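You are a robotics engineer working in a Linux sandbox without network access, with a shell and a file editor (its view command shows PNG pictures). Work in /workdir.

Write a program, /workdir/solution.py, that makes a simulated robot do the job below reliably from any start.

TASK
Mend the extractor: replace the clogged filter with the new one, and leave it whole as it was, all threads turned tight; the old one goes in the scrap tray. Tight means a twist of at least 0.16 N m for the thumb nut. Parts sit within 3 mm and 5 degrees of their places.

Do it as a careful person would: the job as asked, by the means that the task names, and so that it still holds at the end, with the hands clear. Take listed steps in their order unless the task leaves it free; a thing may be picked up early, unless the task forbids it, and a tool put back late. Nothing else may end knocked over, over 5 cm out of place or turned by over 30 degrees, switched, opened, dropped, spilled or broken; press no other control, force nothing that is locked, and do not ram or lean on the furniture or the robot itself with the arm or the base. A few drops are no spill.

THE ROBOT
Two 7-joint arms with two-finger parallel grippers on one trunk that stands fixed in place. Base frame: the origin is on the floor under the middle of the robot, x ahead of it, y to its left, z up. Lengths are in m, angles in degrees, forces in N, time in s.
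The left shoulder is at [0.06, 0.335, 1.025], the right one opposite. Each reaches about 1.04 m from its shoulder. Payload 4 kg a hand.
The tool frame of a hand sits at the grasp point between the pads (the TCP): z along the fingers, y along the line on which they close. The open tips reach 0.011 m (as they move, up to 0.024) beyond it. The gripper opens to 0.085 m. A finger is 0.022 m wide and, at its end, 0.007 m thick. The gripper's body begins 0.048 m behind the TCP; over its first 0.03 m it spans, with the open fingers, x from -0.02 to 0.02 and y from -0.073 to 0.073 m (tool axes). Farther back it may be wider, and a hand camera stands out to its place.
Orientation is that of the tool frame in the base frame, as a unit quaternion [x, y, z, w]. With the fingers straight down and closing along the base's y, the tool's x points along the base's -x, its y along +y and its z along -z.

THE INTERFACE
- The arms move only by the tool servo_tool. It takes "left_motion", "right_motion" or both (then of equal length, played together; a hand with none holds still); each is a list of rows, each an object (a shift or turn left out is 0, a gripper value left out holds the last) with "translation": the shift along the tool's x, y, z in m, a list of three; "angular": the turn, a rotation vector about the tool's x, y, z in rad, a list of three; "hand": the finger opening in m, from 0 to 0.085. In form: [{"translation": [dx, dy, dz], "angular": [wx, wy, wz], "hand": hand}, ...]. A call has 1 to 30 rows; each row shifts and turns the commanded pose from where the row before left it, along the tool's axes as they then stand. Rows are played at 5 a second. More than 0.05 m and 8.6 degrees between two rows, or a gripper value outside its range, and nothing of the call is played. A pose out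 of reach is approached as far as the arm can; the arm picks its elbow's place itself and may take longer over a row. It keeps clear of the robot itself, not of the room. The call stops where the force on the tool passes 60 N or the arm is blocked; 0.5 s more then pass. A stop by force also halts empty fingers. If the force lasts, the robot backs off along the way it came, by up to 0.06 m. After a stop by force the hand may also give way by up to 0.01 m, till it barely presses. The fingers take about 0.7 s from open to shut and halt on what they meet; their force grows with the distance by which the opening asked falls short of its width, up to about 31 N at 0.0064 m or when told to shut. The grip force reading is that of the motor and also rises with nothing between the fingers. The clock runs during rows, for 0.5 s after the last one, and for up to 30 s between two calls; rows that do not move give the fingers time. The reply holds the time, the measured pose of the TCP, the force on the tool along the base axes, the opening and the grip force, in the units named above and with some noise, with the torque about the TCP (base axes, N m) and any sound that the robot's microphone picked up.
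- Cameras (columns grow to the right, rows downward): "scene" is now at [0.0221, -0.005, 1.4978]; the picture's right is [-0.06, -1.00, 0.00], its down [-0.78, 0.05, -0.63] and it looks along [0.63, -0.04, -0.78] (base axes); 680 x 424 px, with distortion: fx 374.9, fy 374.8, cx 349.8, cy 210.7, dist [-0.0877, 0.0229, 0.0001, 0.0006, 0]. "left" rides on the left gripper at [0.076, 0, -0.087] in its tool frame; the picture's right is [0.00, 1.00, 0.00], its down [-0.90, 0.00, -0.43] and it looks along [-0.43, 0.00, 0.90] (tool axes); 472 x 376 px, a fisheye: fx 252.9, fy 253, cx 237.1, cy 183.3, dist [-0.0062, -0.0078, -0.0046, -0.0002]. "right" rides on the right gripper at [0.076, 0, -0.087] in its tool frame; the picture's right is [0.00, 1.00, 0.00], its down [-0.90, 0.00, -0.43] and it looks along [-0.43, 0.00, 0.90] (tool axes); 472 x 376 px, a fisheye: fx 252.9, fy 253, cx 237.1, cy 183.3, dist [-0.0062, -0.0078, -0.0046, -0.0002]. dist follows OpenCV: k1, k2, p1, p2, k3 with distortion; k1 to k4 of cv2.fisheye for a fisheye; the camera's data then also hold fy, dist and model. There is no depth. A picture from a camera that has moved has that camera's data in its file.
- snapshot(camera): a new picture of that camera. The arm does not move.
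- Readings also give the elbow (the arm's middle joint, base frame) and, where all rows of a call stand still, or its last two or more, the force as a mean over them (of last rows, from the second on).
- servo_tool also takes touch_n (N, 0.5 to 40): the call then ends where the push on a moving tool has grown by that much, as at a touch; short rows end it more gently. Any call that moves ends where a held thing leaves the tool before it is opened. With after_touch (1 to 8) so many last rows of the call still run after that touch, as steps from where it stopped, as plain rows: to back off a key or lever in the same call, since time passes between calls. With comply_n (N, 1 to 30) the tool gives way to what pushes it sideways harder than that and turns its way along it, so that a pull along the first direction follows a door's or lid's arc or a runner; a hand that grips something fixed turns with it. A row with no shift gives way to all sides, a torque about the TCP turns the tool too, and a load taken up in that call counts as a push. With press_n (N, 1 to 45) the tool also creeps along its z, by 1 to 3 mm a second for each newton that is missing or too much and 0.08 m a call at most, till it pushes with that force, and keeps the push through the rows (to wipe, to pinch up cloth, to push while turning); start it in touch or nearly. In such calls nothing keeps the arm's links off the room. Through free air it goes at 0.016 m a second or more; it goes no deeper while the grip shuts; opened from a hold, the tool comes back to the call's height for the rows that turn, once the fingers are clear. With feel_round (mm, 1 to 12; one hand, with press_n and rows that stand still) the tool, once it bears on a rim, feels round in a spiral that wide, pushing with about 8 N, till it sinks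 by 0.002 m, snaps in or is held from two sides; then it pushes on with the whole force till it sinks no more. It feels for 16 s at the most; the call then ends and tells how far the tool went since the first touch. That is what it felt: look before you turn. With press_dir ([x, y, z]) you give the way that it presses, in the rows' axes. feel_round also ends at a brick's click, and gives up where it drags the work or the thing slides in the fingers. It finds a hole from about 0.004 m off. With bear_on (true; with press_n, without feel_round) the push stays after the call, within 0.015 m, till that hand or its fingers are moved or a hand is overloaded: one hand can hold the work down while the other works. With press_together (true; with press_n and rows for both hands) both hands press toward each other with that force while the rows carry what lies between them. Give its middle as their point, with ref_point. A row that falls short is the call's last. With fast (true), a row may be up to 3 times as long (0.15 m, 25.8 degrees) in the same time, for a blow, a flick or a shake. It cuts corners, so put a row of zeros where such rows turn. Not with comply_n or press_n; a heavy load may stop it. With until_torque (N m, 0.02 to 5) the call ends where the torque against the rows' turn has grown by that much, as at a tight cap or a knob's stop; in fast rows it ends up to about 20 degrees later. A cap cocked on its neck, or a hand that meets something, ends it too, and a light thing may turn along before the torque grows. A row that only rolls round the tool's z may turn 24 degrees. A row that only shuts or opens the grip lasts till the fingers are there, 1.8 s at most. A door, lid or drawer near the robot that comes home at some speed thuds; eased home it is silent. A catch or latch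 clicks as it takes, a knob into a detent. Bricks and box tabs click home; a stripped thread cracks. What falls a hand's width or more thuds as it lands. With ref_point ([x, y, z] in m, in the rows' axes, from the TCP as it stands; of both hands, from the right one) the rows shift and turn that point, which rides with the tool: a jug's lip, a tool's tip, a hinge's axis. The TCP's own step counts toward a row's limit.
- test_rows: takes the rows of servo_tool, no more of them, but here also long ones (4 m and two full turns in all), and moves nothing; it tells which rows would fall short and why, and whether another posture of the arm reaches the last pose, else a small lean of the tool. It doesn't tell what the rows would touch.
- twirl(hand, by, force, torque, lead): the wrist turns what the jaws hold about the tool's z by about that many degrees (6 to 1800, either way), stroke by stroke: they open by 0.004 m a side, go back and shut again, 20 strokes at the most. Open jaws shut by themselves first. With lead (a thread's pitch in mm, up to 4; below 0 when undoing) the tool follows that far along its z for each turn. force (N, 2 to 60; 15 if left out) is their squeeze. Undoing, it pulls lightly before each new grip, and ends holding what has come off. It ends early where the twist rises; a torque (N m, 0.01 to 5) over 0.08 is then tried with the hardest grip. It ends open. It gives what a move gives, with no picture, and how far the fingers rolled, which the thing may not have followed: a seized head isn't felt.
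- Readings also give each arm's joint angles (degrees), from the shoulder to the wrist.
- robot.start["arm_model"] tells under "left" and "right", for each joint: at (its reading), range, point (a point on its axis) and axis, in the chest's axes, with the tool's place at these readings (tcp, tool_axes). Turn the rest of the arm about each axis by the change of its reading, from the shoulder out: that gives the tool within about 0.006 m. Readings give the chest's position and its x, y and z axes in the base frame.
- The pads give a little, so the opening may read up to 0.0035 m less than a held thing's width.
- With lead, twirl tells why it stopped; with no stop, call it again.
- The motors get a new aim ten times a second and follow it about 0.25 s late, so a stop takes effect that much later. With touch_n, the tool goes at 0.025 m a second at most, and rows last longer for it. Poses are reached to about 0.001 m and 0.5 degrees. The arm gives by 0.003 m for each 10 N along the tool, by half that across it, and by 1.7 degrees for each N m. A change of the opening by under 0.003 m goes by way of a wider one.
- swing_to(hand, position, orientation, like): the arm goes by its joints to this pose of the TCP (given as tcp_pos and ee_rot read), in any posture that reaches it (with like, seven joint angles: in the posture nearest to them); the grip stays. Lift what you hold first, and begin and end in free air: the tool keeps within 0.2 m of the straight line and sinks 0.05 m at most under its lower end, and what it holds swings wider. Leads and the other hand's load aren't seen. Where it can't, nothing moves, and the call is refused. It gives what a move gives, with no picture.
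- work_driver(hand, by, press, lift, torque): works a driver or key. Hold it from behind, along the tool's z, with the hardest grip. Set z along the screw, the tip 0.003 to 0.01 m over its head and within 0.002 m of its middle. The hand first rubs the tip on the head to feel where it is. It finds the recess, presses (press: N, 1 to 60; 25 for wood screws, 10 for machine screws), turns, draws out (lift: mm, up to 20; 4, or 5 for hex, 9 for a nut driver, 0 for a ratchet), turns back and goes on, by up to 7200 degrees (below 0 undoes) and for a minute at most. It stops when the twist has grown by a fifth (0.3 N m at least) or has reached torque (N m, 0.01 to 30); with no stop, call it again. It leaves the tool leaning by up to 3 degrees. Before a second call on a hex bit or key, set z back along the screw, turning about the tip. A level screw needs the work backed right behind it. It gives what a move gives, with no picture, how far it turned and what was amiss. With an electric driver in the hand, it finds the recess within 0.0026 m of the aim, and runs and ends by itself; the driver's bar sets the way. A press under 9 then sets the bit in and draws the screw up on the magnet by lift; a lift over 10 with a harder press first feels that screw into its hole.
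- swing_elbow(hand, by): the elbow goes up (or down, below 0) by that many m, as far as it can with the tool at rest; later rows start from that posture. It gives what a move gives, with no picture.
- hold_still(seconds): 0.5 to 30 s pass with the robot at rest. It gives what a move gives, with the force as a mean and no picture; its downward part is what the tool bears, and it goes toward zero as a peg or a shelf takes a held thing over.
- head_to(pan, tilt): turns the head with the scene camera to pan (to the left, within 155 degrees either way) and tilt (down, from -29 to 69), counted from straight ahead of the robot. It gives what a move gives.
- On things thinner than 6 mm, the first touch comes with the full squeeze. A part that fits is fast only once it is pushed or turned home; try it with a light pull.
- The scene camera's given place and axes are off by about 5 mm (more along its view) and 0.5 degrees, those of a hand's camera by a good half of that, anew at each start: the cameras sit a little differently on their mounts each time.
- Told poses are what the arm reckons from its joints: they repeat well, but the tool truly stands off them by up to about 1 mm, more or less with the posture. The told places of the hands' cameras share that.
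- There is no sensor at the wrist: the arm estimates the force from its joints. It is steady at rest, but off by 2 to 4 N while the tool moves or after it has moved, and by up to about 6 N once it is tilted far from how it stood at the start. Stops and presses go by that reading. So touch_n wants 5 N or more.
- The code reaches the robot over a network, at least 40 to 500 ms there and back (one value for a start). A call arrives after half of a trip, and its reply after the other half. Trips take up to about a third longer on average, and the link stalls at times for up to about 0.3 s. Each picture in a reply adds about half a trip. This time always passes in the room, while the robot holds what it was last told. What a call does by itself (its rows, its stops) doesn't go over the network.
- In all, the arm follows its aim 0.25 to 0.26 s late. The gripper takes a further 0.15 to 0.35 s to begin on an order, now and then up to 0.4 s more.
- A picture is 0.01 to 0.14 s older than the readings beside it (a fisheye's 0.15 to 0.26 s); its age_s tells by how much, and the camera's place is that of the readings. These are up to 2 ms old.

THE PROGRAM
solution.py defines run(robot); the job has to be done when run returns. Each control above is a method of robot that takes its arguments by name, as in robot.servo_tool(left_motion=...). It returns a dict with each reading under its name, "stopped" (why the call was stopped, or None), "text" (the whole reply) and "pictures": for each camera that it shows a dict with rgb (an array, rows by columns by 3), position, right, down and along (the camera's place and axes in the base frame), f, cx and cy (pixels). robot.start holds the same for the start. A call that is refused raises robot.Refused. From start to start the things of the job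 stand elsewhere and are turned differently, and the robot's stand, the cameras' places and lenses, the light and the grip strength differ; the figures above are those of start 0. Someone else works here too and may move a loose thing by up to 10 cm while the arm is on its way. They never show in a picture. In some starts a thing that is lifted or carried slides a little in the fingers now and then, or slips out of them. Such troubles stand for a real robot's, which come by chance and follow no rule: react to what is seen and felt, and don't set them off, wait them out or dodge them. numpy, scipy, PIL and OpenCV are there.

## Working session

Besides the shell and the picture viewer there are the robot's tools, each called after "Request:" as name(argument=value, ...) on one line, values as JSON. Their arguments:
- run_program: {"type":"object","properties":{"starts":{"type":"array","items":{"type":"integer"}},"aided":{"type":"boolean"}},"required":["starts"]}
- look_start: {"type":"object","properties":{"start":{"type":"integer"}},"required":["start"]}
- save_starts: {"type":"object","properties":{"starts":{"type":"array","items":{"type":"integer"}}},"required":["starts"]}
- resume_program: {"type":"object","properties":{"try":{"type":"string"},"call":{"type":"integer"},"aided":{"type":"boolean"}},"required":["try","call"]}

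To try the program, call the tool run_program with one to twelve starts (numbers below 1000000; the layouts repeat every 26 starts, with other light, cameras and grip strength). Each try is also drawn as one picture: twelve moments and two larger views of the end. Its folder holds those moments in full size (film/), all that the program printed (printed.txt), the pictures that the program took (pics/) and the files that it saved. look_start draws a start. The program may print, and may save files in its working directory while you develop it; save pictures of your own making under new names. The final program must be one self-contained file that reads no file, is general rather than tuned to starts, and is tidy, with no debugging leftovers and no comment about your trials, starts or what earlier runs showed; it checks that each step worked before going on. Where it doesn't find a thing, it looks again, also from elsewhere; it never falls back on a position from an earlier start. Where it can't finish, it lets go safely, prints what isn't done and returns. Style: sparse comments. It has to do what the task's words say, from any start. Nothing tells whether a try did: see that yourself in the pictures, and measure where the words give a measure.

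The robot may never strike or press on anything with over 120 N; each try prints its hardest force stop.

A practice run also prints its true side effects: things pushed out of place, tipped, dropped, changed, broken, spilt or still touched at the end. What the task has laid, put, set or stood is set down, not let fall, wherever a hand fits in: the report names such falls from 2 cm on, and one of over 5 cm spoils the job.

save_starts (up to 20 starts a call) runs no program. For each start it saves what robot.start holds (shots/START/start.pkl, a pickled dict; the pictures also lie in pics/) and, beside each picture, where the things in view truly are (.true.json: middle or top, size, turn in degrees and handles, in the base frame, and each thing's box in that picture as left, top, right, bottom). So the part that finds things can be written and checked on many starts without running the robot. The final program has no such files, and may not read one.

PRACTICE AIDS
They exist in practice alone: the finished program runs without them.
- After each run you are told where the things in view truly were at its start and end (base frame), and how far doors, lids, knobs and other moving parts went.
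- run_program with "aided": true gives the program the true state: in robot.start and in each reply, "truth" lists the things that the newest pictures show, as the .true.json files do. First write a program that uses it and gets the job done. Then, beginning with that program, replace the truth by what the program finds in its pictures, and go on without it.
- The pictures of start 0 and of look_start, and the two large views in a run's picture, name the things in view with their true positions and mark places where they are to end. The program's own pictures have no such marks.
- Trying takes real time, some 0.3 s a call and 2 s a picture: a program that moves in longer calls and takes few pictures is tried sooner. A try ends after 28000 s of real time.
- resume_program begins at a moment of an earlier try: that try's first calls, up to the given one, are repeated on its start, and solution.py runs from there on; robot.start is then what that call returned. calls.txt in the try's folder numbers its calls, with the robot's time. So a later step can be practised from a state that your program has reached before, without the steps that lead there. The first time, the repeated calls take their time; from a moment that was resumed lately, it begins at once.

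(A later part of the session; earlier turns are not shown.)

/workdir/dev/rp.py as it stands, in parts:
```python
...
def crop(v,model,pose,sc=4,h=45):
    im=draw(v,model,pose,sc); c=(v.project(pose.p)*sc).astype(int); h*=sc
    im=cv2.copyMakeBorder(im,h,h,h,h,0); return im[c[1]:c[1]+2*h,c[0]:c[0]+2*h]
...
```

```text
truly, at the end (base frame, m): new filter middle [0.697, -0.105, 0.804], turned 90.0 degrees; filter guard middle [0.697, -0.105, 0.83], turned -89.0 degrees; thumb nut middle [0.696, -0.032, 0.831], turned 118.0 degrees; thumb nut middle [0.697, -0.178, 0.831], turned -61.0 degrees; clogged filter middle [0.66, 0.098, 0.756], turned -95.0 degrees; scrap top [0.673, 0.096, 0.744], turned -95.0 degrees; green plug middle [0.551, 0.494, 0.746], turned -86.0 degrees; green lead middle [0.573, 0.372, 0.742]; green plug middle [0.595, 0.494, 0.746], turned -98.0 degrees; red plug middle [0.651, 0.494, 0.746], turned -82.0 degrees; red lead middle [0.673, 0.372, 0.742]; pink mailer left front ear middle [0.57, -0.61, 0.741], turned to -0.0 degrees (shut 90.0, open 0.0); pink mailer left inner wall middle [0.648, -0.54, 0.741], turned to -0.0 degrees (shut 90.0, open 0.0); pink mailer left wall top middle [0.648, -0.57, 0.741], turned to -0.0 degrees (shut 90.0, open 0.0); red plug middle [0.695, 0.494, 0.746], turned -96.0 degrees; pink mailer left outer wall middle [0.648, -0.601, 0.741], turned to -0.0 degrees (shut 90.0, open 0.0)
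truly, parts that move: pink mailer left front ear turns from 90 (shut) to 0 (open) degrees: -0 at the start, -0 to -0 on the way, -0 at the end; pink mailer left inner wall turns from 90 (shut) to 0 (open) degrees: -0 at the start, -0 to -0 on the way, -0 at the end; pink mailer left wall top turns from 90 (shut) to 0 (open) degrees: -0 at the start, -0 to -0 on the way, -0 at the end; pink mailer left outer wall turns from 90 (shut) to 0 (open) degrees: -0 at the start, -0 to -0 on the way, -0 at the end; pink mailer front wall turns from 90 (shut) to 0 (open) degrees: 0 at the start, 0 to 0 on the way, 0 at the end; pink mailer left back ear turns from 90 (shut) to 0 (open) degrees: 0 at the start, 0 to 0 on the way, 0 at the end; pink mailer left lid wing turns from 90 (shut) to 0 (open) degrees: 0 at the start, 0 to 0 on the way, 0 at the end
Done: find the parts.
Done: calibrate the right camera.
Done: calibrate the left camera.
Done: take off the left thumb nut.
Done: take off the right thumb nut.
Done: take off the guard.
Trying to put the clogged filter in the scrap tray: the clogged filter slipped out of the fingers
Done: put the clogged filter in the scrap tray.
Done: fit the new filter.
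Done: fit the guard.
Done: fit and tighten the right thumb nut.
Done: fit and tighten the left thumb nut.
Done: see that the clogged filter is still in the scrap tray.
Done: clear the left hand.
Done: clear the right hand.

start 364: the program ran to its end; ended at 1153 s after 425 calls; force stops 0; side effects: none; picture: runs/041_start364/film.png
truly, at the start (base frame, m): new filter middle [0.57, -0.232, 0.752], turned 46.0 degrees; filter guard middle [0.648, 0.045, 0.83], turned -90.0 degrees; thumb nut middle [0.648, 0.118, 0.831], turned -90.0 degrees; thumb nut middle [0.648, -0.028, 0.831], turned -90.0 degrees; clogged filter middle [0.648, 0.045, 0.804], turned -90.0 degrees; scrap top [0.608, 0.272, 0.744], turned -86.0 degrees; scrap tray middle [0.608, 0.272, 0.755], turned -86.0 degrees; fume extractor middle [0.648, 0.045, 0.787], turned -90.0 degrees; pink mailer left inner wall middle [0.598, -0.39, 0.741], turned to -0.0 degrees (shut 90.0, open 0.0); pink mailer left wall top middle [0.598, -0.42, 0.741], turned to -0.0 degrees (shut 90.0, open 0.0); pink mailer left front ear middle [0.52, -0.46, 0.741], turned to -0.0 degrees (shut 90.0, open 0.0); pink mailer left outer wall middle [0.598, -0.451, 0.741], turned to -0.0 degrees (shut 90.0, open 0.0); green lead middle [0.523, 0.522, 0.742]; pink mailer left back ear middle [0.676, -0.46, 0.741], turned to 0.0 degrees (shut 90.0, open 0.0); red lead middle [0.623, 0.522, 0.742]
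truly, at the end (base frame, m): new filter middle [0.648, 0.046, 0.804], turned 90.0 degrees; filter guard middle [0.647, 0.046, 0.83], turned -90.0 degrees; thumb nut middle [0.647, 0.118, 0.831], turned -53.0 degrees; thumb nut middle [0.648, -0.028, 0.831], turned -53.0 degrees; clogged filter middle [0.597, 0.27, 0.756], turned -87.0 degrees; scrap top [0.608, 0.272, 0.744], turned -86.0 degrees; pink mailer left front ear middle [0.52, -0.46, 0.741], turned to -0.0 degrees (shut 90.0, open 0.0); green lead middle [0.523, 0.522, 0.742]; pink mailer left inner wall middle [0.598, -0.39, 0.741], turned to -0.0 degrees (shut 90.0, open 0.0); pink mailer left wall top middle [0.598, -0.42, 0.741], turned to -0.0 degrees (shut 90.0, open 0.0); pink mailer left outer wall middle [0.598, -0.451, 0.741], turned to -0.0 degrees (shut 90.0, open 0.0); pink mailer front wall middle [0.519, -0.565, 0.741], turned to 0.0 degrees (shut 90.0, open 0.0); scrap tray middle [0.608, 0.272, 0.755], turned -86.0 degrees; red lead middle [0.623, 0.522, 0.742]; pink mailer middle [0.598, -0.565, 0.741], turned -90.0 degrees; green plug middle [0.501, 0.644, 0.746], turned -86.0 degrees
truly, parts that move: pink mailer left inner wall turns from 90 (shut) to 0 (open) degrees: -0 at the start, -0 to -0 on the way, -0 at the end; pink mailer left wall top turns from 90 (shut) to 0 (open) degrees: -0 at the start, -0 to -0 on the way, -0 at the end; pink mailer left front ear turns from 90 (shut) to 0 (open) degrees: -0 at the start, -0 to -0 on the way, -0 at the end; pink mailer left outer wall turns from 90 (shut) to 0 (open) degrees: -0 at the start, -0 to -0 on the way, -0 at the end; pink mailer left back ear turns from 90 (shut) to 0 (open) degrees: 0 at the start, 0 to 0 on the way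, 0 at the end; pink mailer front wall turns from 90 (shut) to 0 (open) degrees: 0 at the start, 0 to 0 on the way, 0 at the end; pink mailer right front ear turns from 90 (shut) to 0 (open) degrees: -0 at the start, -0 to -0 on the way, -0 at the end; pink mailer left lid wing turns from 90 (shut) to 0 (open) degrees: 0 at the start, 0 to 0 on the way, 0 at the end
Done: find the parts.
Done: calibrate the left camera.
Done: calibrate the right camera.
Done: take off the left thumb nut.
Done: take off the right thumb nut.
Done: take off the guard.
Done: put the clogged filter in the scrap tray.
Done: fit the new filter.
Done: fit the guard.
Done: fit and tighten the right thumb nut.
Done: fit and tighten the left thumb nut.
Done: see that the clogged filter is still in the scrap tray.
Done: clear the left hand.
Done: clear the right hand.

start 365: the program ran to its end; ended at 958 s after 422 calls; force stops 0; side effects: none; picture: runs/041_start365/film.png
truly, at the start (base frame, m): new filter middle [0.613, -0.253, 0.752], turned 132.0 degrees; filter guard middle [0.648, 0.045, 0.83], turned -90.0 degrees; thumb nut middle [0.648, 0.118, 0.831], turned -90.0 degrees; thumb nut middle [0.648, -0.028, 0.831], turned -90.0 degrees; clogged filter middle [0.648, 0.045, 0.804], turned -90.0 degrees; scrap top [0.594, 0.246, 0.744], turned -77.0 degrees; scrap tray middle [0.594, 0.246, 0.755], turned -77.0 degrees; fume extractor middle [0.648, 0.045, 0.787], turned -90.0 degrees; green lead middle [0.523, 0.522, 0.742]; red lead middle [0.623, 0.522, 0.742]
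truly, at the end (base frame, m): new filter middle [0.647, 0.046, 0.804], turned 90.0 degrees; filter guard middle [0.648, 0.046, 0.83], turned -90.0 degrees; thumb nut middle [0.647, 0.118, 0.831], turned 111.0 degrees; thumb nut middle [0.647, -0.028, 0.831], turned -70.0 degrees; clogged filter middle [0.583, 0.243, 0.756], turned -76.0 degrees; scrap top [0.594, 0.246, 0.744], turned -77.0 degrees; pink mailer left front ear middle [0.52, -0.459, 0.741], turned to -0.0 degrees (shut 90.0, open 0.0); green lead middle [0.523, 0.522, 0.742]; pink mailer left inner wall middle [0.598, -0.39, 0.741], turned to -0.0 degrees (shut 90.0, open 0.0); pink mailer left wall top middle [0.598, -0.42, 0.741], turned to -0.0 degrees (shut 90.0, open 0.0); pink mailer left outer wall middle [0.598, -0.451, 0.741], turned to -0.0 degrees (shut 90.0, open 0.0); pink mailer front wall middle [0.519, -0.565, 0.741], turned to 0.0 degrees (shut 90.0, open 0.0); scrap tray middle [0.594, 0.246, 0.755], turned -77.0 degrees; red lead middle [0.623, 0.522, 0.742]; pink mailer middle [0.598, -0.565, 0.741], turned -90.0 degrees; green plug middle [0.501, 0.644, 0.746], turned -86.0 degrees
truly, parts that move: pink mailer left front ear turns from 90 (shut) to 0 (open) degrees: -0 at the start, -0 to -0 on the way, -0 at the end; pink mailer left inner wall turns from 90 (shut) to 0 (open) degrees: -0 at the start, -0 to -0 on the way, -0 at the end; pink mailer left wall top turns from 90 (shut) to 0 (open) degrees: -0 at the start, -0 to -0 on the way, -0 at the end; pink mailer left outer wall turns from 90 (shut) to 0 (open) degrees: -0 at the start, -0 to -0 on the way, -0 at the end; pink mailer front wall turns from 90 (shut) to 0 (open) degrees: 0 at the start, 0 to 0 on the way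, 0 at the end; pink mailer left back ear turns from 90 (shut) to 0 (open) degrees: 0 at the start, 0 to 0 on the way, 0 at the end; pink mailer left lid wing turns from 90 (shut) to 0 (open) degrees: 0 at the start, 0 to 0 on the way, 0 at the end; pink mailer back wall turns from 90 (shut) to 0 (open) degrees: -0 at the start, -0 to -0 on the way, -0 at the end
Done: find the parts.
Done: calibrate the left camera.
Done: calibrate the right camera.
Done: take off the left thumb nut.
Done: take off the right thumb nut.
Done: take off the guard.
Done: put the clogged filter in the scrap tray.
Done: fit the new filter.
Done: fit the guard.
Done: fit and tighten the right thumb nut.
Done: fit and tighten the left thumb nut.
Done: see that the clogged filter is still in the scrap tray.
Done: clear the left hand.
Done: clear the right hand.

start 367: the program ran to its end; ended at 1122 s after 454 calls; force stops 0; side effects: none; picture: runs/041_start367/film.png
truly, at the start (base frame, m): new filter middle [0.611, -0.206, 0.752], turned 24.0 degrees; filter guard middle [0.698, -0.005, 0.83], turned -90.0 degrees; thumb nut middle [0.698, 0.068, 0.831], turned -90.0 degrees; thumb nut middle [0.698, -0.078, 0.831], turned -90.0 degrees; clogged filter middle [0.698, -0.005, 0.804], turned -90.0 degrees; scrap top [0.651, 0.186, 0.744], turned -82.0 degrees; scrap tray middle [0.651, 0.186, 0.755], turned -82.0 degrees; fume extractor middle [0.698, -0.005, 0.787], turned -90.0 degrees; pink mailer left inner wall middle [0.648, -0.44, 0.741], turned to -0.0 degrees (shut 90.0, open 0.0); green lead middle [0.573, 0.472, 0.742]; pink mailer left wall top middle [0.648, -0.47, 0.741], turned to -0.0 degrees (shut 90.0, open 0.0); pink mailer left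 front ear middle [0.57, -0.51, 0.741], turned to -0.0 degrees (shut 90.0, open 0.0); red lead middle [0.673, 0.472, 0.742]; pink mailer left outer wall middle [0.648, -0.501, 0.741], turned to -0.0 degrees (shut 90.0, open 0.0)
truly, at the end (base frame, m): new filter middle [0.699, -0.004, 0.804], turned 90.0 degrees; filter guard middle [0.699, -0.005, 0.83], turned -90.0 degrees; thumb nut middle [0.698, 0.068, 0.831], turned -54.0 degrees; thumb nut middle [0.698, -0.078, 0.831], turned -33.0 degrees; clogged filter middle [0.64, 0.183, 0.756], turned -83.0 degrees; scrap top [0.651, 0.186, 0.744], turned -82.0 degrees; green lead middle [0.573, 0.472, 0.742]; pink mailer left front ear middle [0.57, -0.51, 0.741], turned to -0.0 degrees (shut 90.0, open 0.0); green plug middle [0.551, 0.594, 0.746], turned -86.0 degrees; pink mailer left inner wall middle [0.648, -0.44, 0.741], turned to -0.0 degrees (shut 90.0, open 0.0); pink mailer left wall top middle [0.648, -0.47, 0.741], turned to -0.0 degrees (shut 90.0, open 0.0); pink mailer left outer wall middle [0.648, -0.501, 0.741], turned to -0.0 degrees (shut 90.0, open 0.0); green plug middle [0.595, 0.594, 0.746], turned -98.0 degrees; red lead middle [0.673, 0.472, 0.742]; pink mailer front wall middle [0.569, -0.615, 0.741], turned to 0.0 degrees (shut 90.0, open 0.0); red plug middle [0.651, 0.594, 0.746], turned -82.0 degrees
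truly, parts that move: pink mailer left inner wall turns from 90 (shut) to 0 (open) degrees: -0 at the start, -0 to -0 on the way, -0 at the end; pink mailer left wall top turns from 90 (shut) to 0 (open) degrees: -0 at the start, -0 to -0 on the way, -0 at the end; pink mailer left front ear turns from 90 (shut) to 0 (open) degrees: -0 at the start, -0 to -0 on the way, -0 at the end; pink mailer left outer wall turns from 90 (shut) to 0 (open) degrees: -0 at the start, -0 to -0 on the way, -0 at the end; pink mailer front wall turns from 90 (shut) to 0 (open) degrees: 0 at the start, 0 to 0 on the way, 0 at the end; pink mailer left back ear turns from 90 (shut) to 0 (open) degrees: 0 at the start, 0 to 0 on the way, 0 at the end; pink mailer left lid wing turns from 90 (shut) to 0 (open) degrees: 0 at the start, 0 to 0 on the way, 0 at the end
Done: find the parts.
Done: calibrate the right camera.
Done: calibrate the left camera.
Done: take off the left thumb nut.
Done: take off the right thumb nut.
Done: take off the guard.
Done: put the clogged filter in the scrap tray.
Trying to fit the new filter: the new filter slipped out of the fingers
Done: fit the new filter.
Done: fit the guard.
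Done: fit and tighten the right thumb nut.
Done: fit and tighten the left thumb nut.
Done: see that the clogged filter is still in the scrap tray.
Done: clear the left hand.
Done: clear the right hand.

start 368: the program ran to its end; ended at 1022 s after 426 calls; force stops 0; side effects: none; picture: runs/041_start368/film.png
truly, at the start (base frame, m): new filter middle [0.71, -0.299, 0.752], turned -6.0 degrees; filter guard middle [0.698, -0.055, 0.83], turned -90.0 degrees; thumb nut middle [0.698, 0.018, 0.831], turned -90.0 degrees; thumb nut middle [0.698, -0.128, 0.831], turned -90.0 degrees; clogged filter middle [0.698, -0.055, 0.804], turned -90.0 degrees; scrap top [0.629, 0.15, 0.744], turned -87.0 degrees; scrap tray middle [0.629, 0.15, 0.755], turned -87.0 degrees; fume extractor middle [0.698, -0.055, 0.787], turned -90.0 degrees
truly, at the end (base frame, m): new filter middle [0.697, -0.055, 0.804], turned -90.0 degrees; filter guard middle [0.698, -0.054, 0.83], turned -90.0 degrees; thumb nut middle [0.697, 0.018, 0.831], turned -129.0 degrees; thumb nut middle [0.698, -0.128, 0.831], turned -50.0 degrees; clogged filter middle [0.618, 0.15, 0.756], turned -87.0 degrees; scrap top [0.629, 0.15, 0.744], turned -87.0 degrees; green lead middle [0.573, 0.422, 0.742]; green plug middle [0.551, 0.544, 0.746], turned -86.0 degrees; pink mailer left front ear middle [0.57, -0.559, 0.741], turned to -0.0 degrees (shut 90.0, open 0.0); green plug middle [0.595, 0.544, 0.746], turned -98.0 degrees; pink mailer left inner wall middle [0.648, -0.49, 0.741], turned to -0.0 degrees (shut 90.0, open 0.0); red lead middle [0.673, 0.422, 0.742]; pink mailer left wall top middle [0.648, -0.52, 0.741], turned to -0.0 degrees (shut 90.0, open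 0.0); red plug middle [0.651, 0.544, 0.746], turned -82.0 degrees; pink mailer left outer wall middle [0.648, -0.551, 0.741], turned to -0.0 degrees (shut 90.0, open 0.0); pink mailer front wall middle [0.569, -0.665, 0.741], turned to 0.0 degrees (shut 90.0, open 0.0)
truly, parts that move: pink mailer left front ear turns from 90 (shut) to 0 (open) degrees: -0 at the start, -0 to -0 on the way, -0 at the end; pink mailer left inner wall turns from 90 (shut) to 0 (open) degrees: -0 at the start, -0 to -0 on the way, -0 at the end; pink mailer left wall top turns from 90 (shut) to 0 (open) degrees: -0 at the start, -0 to -0 on the way, -0 at the end; pink mailer left outer wall turns from 90 (shut) to 0 (open) degrees: -0 at the start, -0 to -0 on the way, -0 at the end; pink mailer front wall turns from 90 (shut) to 0 (open) degrees: 0 at the start, 0 to 0 on the way, 0 at the end; pink mailer left back ear turns from 90 (shut) to 0 (open) degrees: 0 at the start, 0 to 0 on the way, 0 at the end; pink mailer left lid wing turns from 90 (shut) to 0 (open) degrees: 0 at the start, 0 to 0 on the way, 0 at the end
Done: find the parts.
Done: calibrate the right camera.
Done: calibrate the left camera.
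Done: take off the left thumb nut.
Done: take off the right thumb nut.
Done: take off the guard.
Done: put the clogged filter in the scrap tray.
Done: fit the new filter.
Done: fit the guard.
Done: fit and tighten the right thumb nut.
Done: fit and tighten the left thumb nut.
Done: see that the clogged filter is still in the scrap tray.
Done: clear the left hand.
Done: clear the right hand.

start 369: the program ran to its end; ended at 990 s after 428 calls; force stops 0; side effects: none; picture: runs/041_start369/film.png
truly, at the start (base frame, m): new filter middle [0.768, -0.233, 0.752], turned -75.0 degrees; filter guard middle [0.648, -0.005, 0.83], turned -90.0 degrees; thumb nut middle [0.648, 0.068, 0.831], turned -90.0 degrees; thumb nut middle [0.648, -0.078, 0.831], turned -90.0 degrees; clogged filter middle [0.648, -0.005, 0.804], turned -90.0 degrees; scrap top [0.605, 0.219, 0.744], turned -93.0 degrees; scrap tray middle [0.605, 0.219, 0.755], turned -93.0 degrees; fume extractor middle [0.648, -0.005, 0.787], turned -90.0 degrees; pink mailer left inner wall middle [0.598, -0.44, 0.741], turned to -0.0 degrees (shut 90.0, open 0.0); pink mailer left wall top middle [0.598, -0.47, 0.741], turned to -0.0 degrees (shut 90.0, open 0.0); pink mailer left front ear middle [0.52, -0.51, 0.741], turned to -0.0 degrees (shut 90.0, open 0.0); pink mailer left outer wall middle [0.598, -0.501, 0.741], turned to -0.0 degrees (shut 90.0, open 0.0); green lead middle [0.523, 0.472, 0.742]; red lead middle [0.623, 0.472, 0.742]; pink mailer left back ear middle [0.676, -0.51, 0.741], turned to 0.0 degrees (shut 90.0, open 0.0)
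truly, at the end (base frame, m): new filter middle [0.649, -0.004, 0.804], turned 90.0 degrees; filter guard middle [0.649, -0.005, 0.83], turned -90.0 degrees; thumb nut middle [0.648, 0.068, 0.831], turned -55.0 degrees; thumb nut middle [0.648, -0.078, 0.831], turned -56.0 degrees; clogged filter middle [0.593, 0.22, 0.756], turned -93.0 degrees; scrap top [0.605, 0.219, 0.744], turned -93.0 degrees; green lead middle [0.523, 0.472, 0.742]; pink mailer left front ear middle [0.52, -0.51, 0.741], turned to -0.0 degrees (shut 90.0, open 0.0); pink mailer left inner wall middle [0.598, -0.44, 0.741], turned to -0.0 degrees (shut 90.0, open 0.0); pink mailer left wall top middle [0.598, -0.47, 0.741], turned to -0.0 degrees (shut 90.0, open 0.0); pink mailer left outer wall middle [0.598, -0.501, 0.741], turned to -0.0 degrees (shut 90.0, open 0.0); green plug middle [0.501, 0.594, 0.746], turned -86.0 degrees; red lead middle [0.623, 0.472, 0.742]; green plug middle [0.545, 0.594, 0.746], turned -98.0 degrees; pink mailer front wall middle [0.519, -0.615, 0.741], turned to 0.0 degrees (shut 90.0, open 0.0); scrap tray middle [0.605, 0.219, 0.755], turned -93.0 degrees
truly, parts that move: pink mailer left inner wall turns from 90 (shut) to 0 (open) degrees: -0 at the start, -0 to -0 on the way, -0 at the end; pink mailer left wall top turns from 90 (shut) to 0 (open) degrees: -0 at the start, -0 to -0 on the way, -0 at the end; pink mailer left front ear turns from 90 (shut) to 0 (open) degrees: -0 at the start, -0 to -0 on the way, -0 at the end; pink mailer left outer wall turns from 90 (shut) to 0 (open) degrees: -0 at the start, -0 to -0 on the way, -0 at the end; pink mailer left back ear turns from 90 (shut) to 0 (open) degrees: 0 at the start, 0 to 0 on the way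, 0 at the end; pink mailer front wall turns from 90 (shut) to 0 (open) degrees: 0 at the start, 0 to 0 on the way, 0 at the end; pink mailer left lid wing turns from 90 (shut) to 0 (open) degrees: 0 at the start, 0 to 0 on the way, 0 at the end
Done: find the parts.
Done: calibrate the left camera.
Done: calibrate the right camera.
Done: take off the left thumb nut.
Done: take off the right thumb nut.
Done: take off the guard.
Done: put the clogged filter in the scrap tray.
Done: fit the new filter.
Done: fit the guard.
Done: fit and tighten the right thumb nut.
Done: fit and tighten the left thumb nut.
Done: see that the clogged filter is still in the scrap tray.
Done: clear the left hand.
Done: clear the right hand.
```

```bash
cd /workdir && cat dev/mp.py && ls runs/040_start340/pics | grep png | tr '\n' ' '
```

```text
import sys
from PIL import Image, ImageDraw
import glob, json, numpy as np
run,a,b=sys.argv[1],int(sys.argv[2]),int(sys.argv[3]); cols=int(sys.argv[4]) if len(sys.argv)>4 else 5
fs=[f for f in sorted(glob.glob(f'runs/{run}/pics/*.png')) if a<=int(f.split('/')[-1][:3])<=b]
W,H=378,300
im=Image.new('RGB',(cols*W,H*((len(fs)+cols-1)//cols)))
for i,f in enumerate(fs):
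    x=Image.open(f).convert('RGB').resize((W,H))
    ImageDraw.Draw(x).text((5,5),f.split('/')[-1],fill=(255,255,0))
    im.paste(x,((i%cols)*W,(i//cols)*H))
    j=json.load(open(f[:-4]+'.json'))
    print(f.split('/')[-1], np.round(j['position'],3), np.round(j['along'],2), np.round(j['right'],2))
im.save('dev/m.png')
000_left.png 000_right.png 000_scene.png 005_scene.png 009_right.png 013_right.png 026_left.png 030_left.png 034_left.png 039_left.png 044_left.png 054_left.png 063_left.png 070_left.png 075_left.png 080_left.png 089_left.png 093_right.png 098_right.png 102_right.png 112_right.png 119_right.png 126_right.png 131_right.png 135_right.png 143_right.png 147_right.png 151_right.png 162_right.png 165_right.png 173_right.png 178_left.png 181_left.png 185_left.png 196_left.png 199_left.png 202_left.png 211_left.png 214_left.png 218_right.png 222_right.png 229_right.png 235_right.png 240_right.png 246_right.png 250_right.png 254_right.png 258_right.png 261_right.png 265_right.png 268_right.png 279_right.png 283_right.png 291_right.png 296_right.png 304_right.png 307_right.png 311_right.png 317_right.png 320_right.png 324_right.png 330_right.png 335_right.png 338_right.png 343_right.png 348_right.png 351_right.png 355_right.png 363_right.png 366_right.png 369_right.png 378_right.png 381_right.png 386_right.png 396_right.png 400_right.png 403_right.png 413_right.png 418_right.png 422_right.png 435_right.png 448_right.png 457_right.png 469_left.png 473_left.png 483_left.png 487_left.png 491_left.png 504_left.png 508_left.png 512_left.png 527_left.png 541_left.png 549_left.png 560_left.png 563_left.png 
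```

```bash
cd /workdir && python - <<'E'
from PIL import Image, ImageDraw
import glob
ims=[]
for d in sorted(glob.glob('runs/041_start*')):
    fs=sorted(glob.glob(d+'/film/*'))
    im=Image.open(fs[-1]).convert('RGB').crop((170,110,490,270)).resize((560,280),Image.LANCZOS)
    ImageDraw.Draw(im).text((4,4),d[-3:],fill=(255,0,0))
    ims.append(im)
w,h=ims[0].size
M=Image.new('RGB',(w*3,h*4))
for i,im in enumerate(ims): M.paste(im,((i%3)*w,(i//3)*h))
M.save('dev/m2.png')
E
python dev/mp.py 040_start340 218 320 7 >/dev/null
for d in runs/041_start*; do echo "$d $(grep twirl $d/calls.txt | cut -d' ' -f1 | tr '\n' ' ')"; done
cmp solution.py runs/041_start369/solution.py && echo "solution.py is the tested file"
```

```text
runs/041_start357 321 322 323 402 403 
runs/041_start358 317 318 319 402 403 404 
runs/041_start359 342 343 344 424 425 
runs/041_start360 292 314 315 316 396 397 398 
runs/041_start361 351 352 437 438 
runs/041_start362 321 322 385 406 407 
runs/041_start363 342 343 424 425 
runs/041_start364 329 330 331 389 399 411 412 
runs/041_start365 323 324 407 408 409 
runs/041_start367 356 357 440 441 
runs/041_start368 316 330 331 412 413 
runs/041_start369 311 321 322 382 403 414 415 
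solution.py is the tested file
```

View /workdir/dev/m2.png

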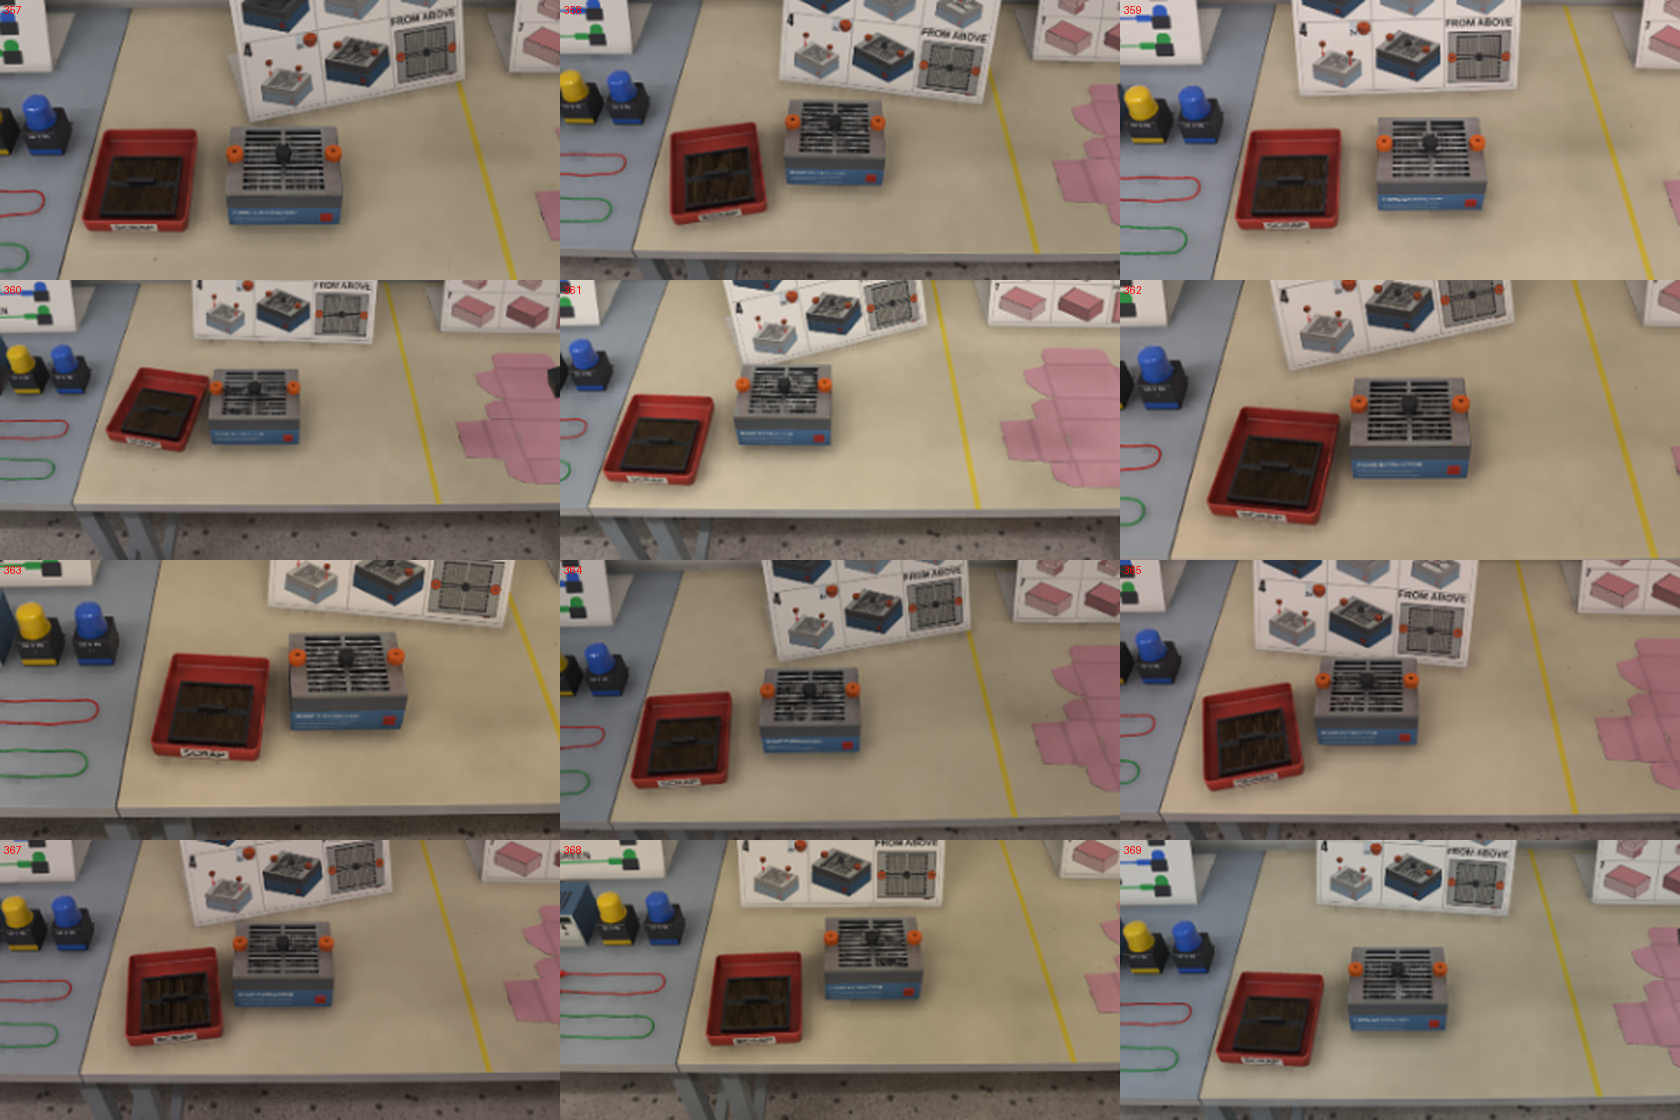

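View /workdir/dev/m.png

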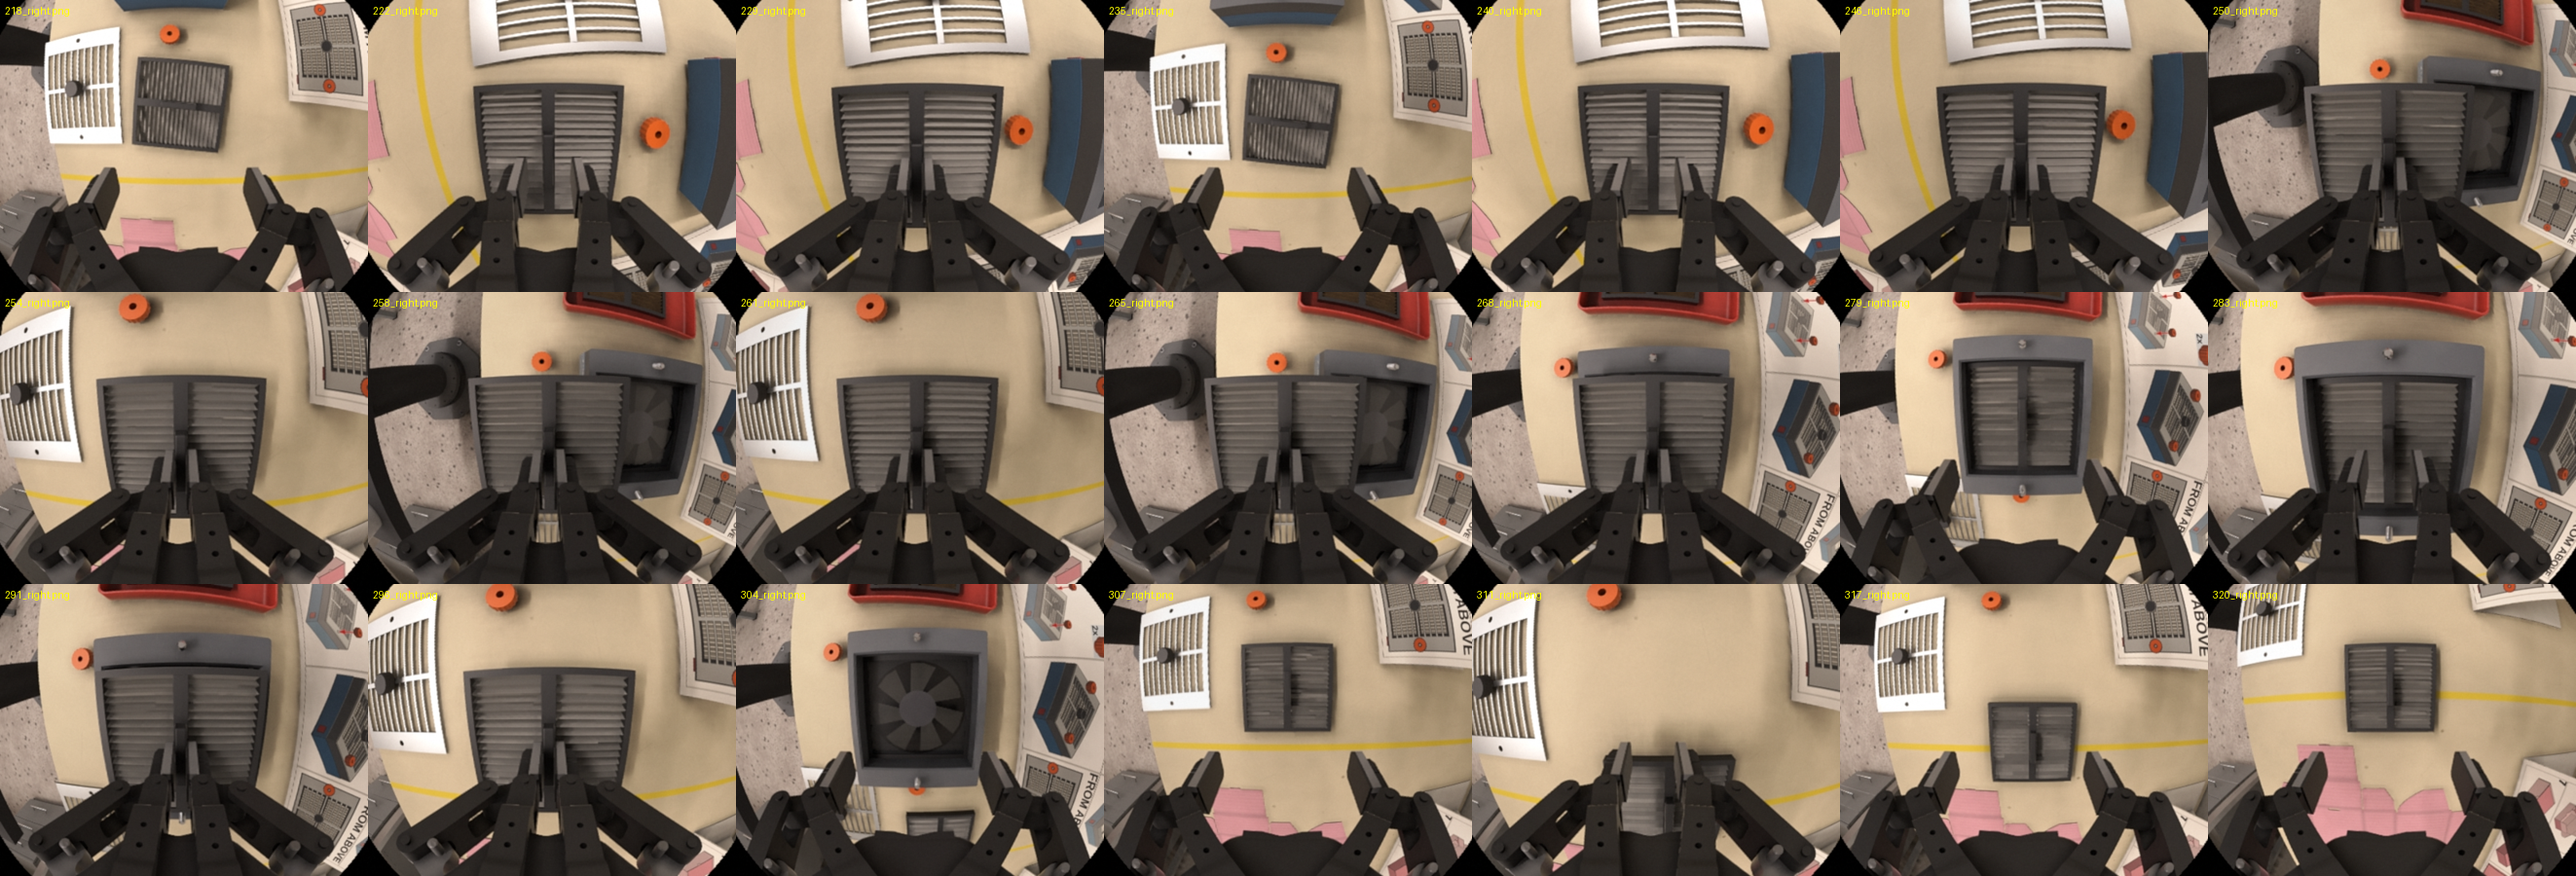

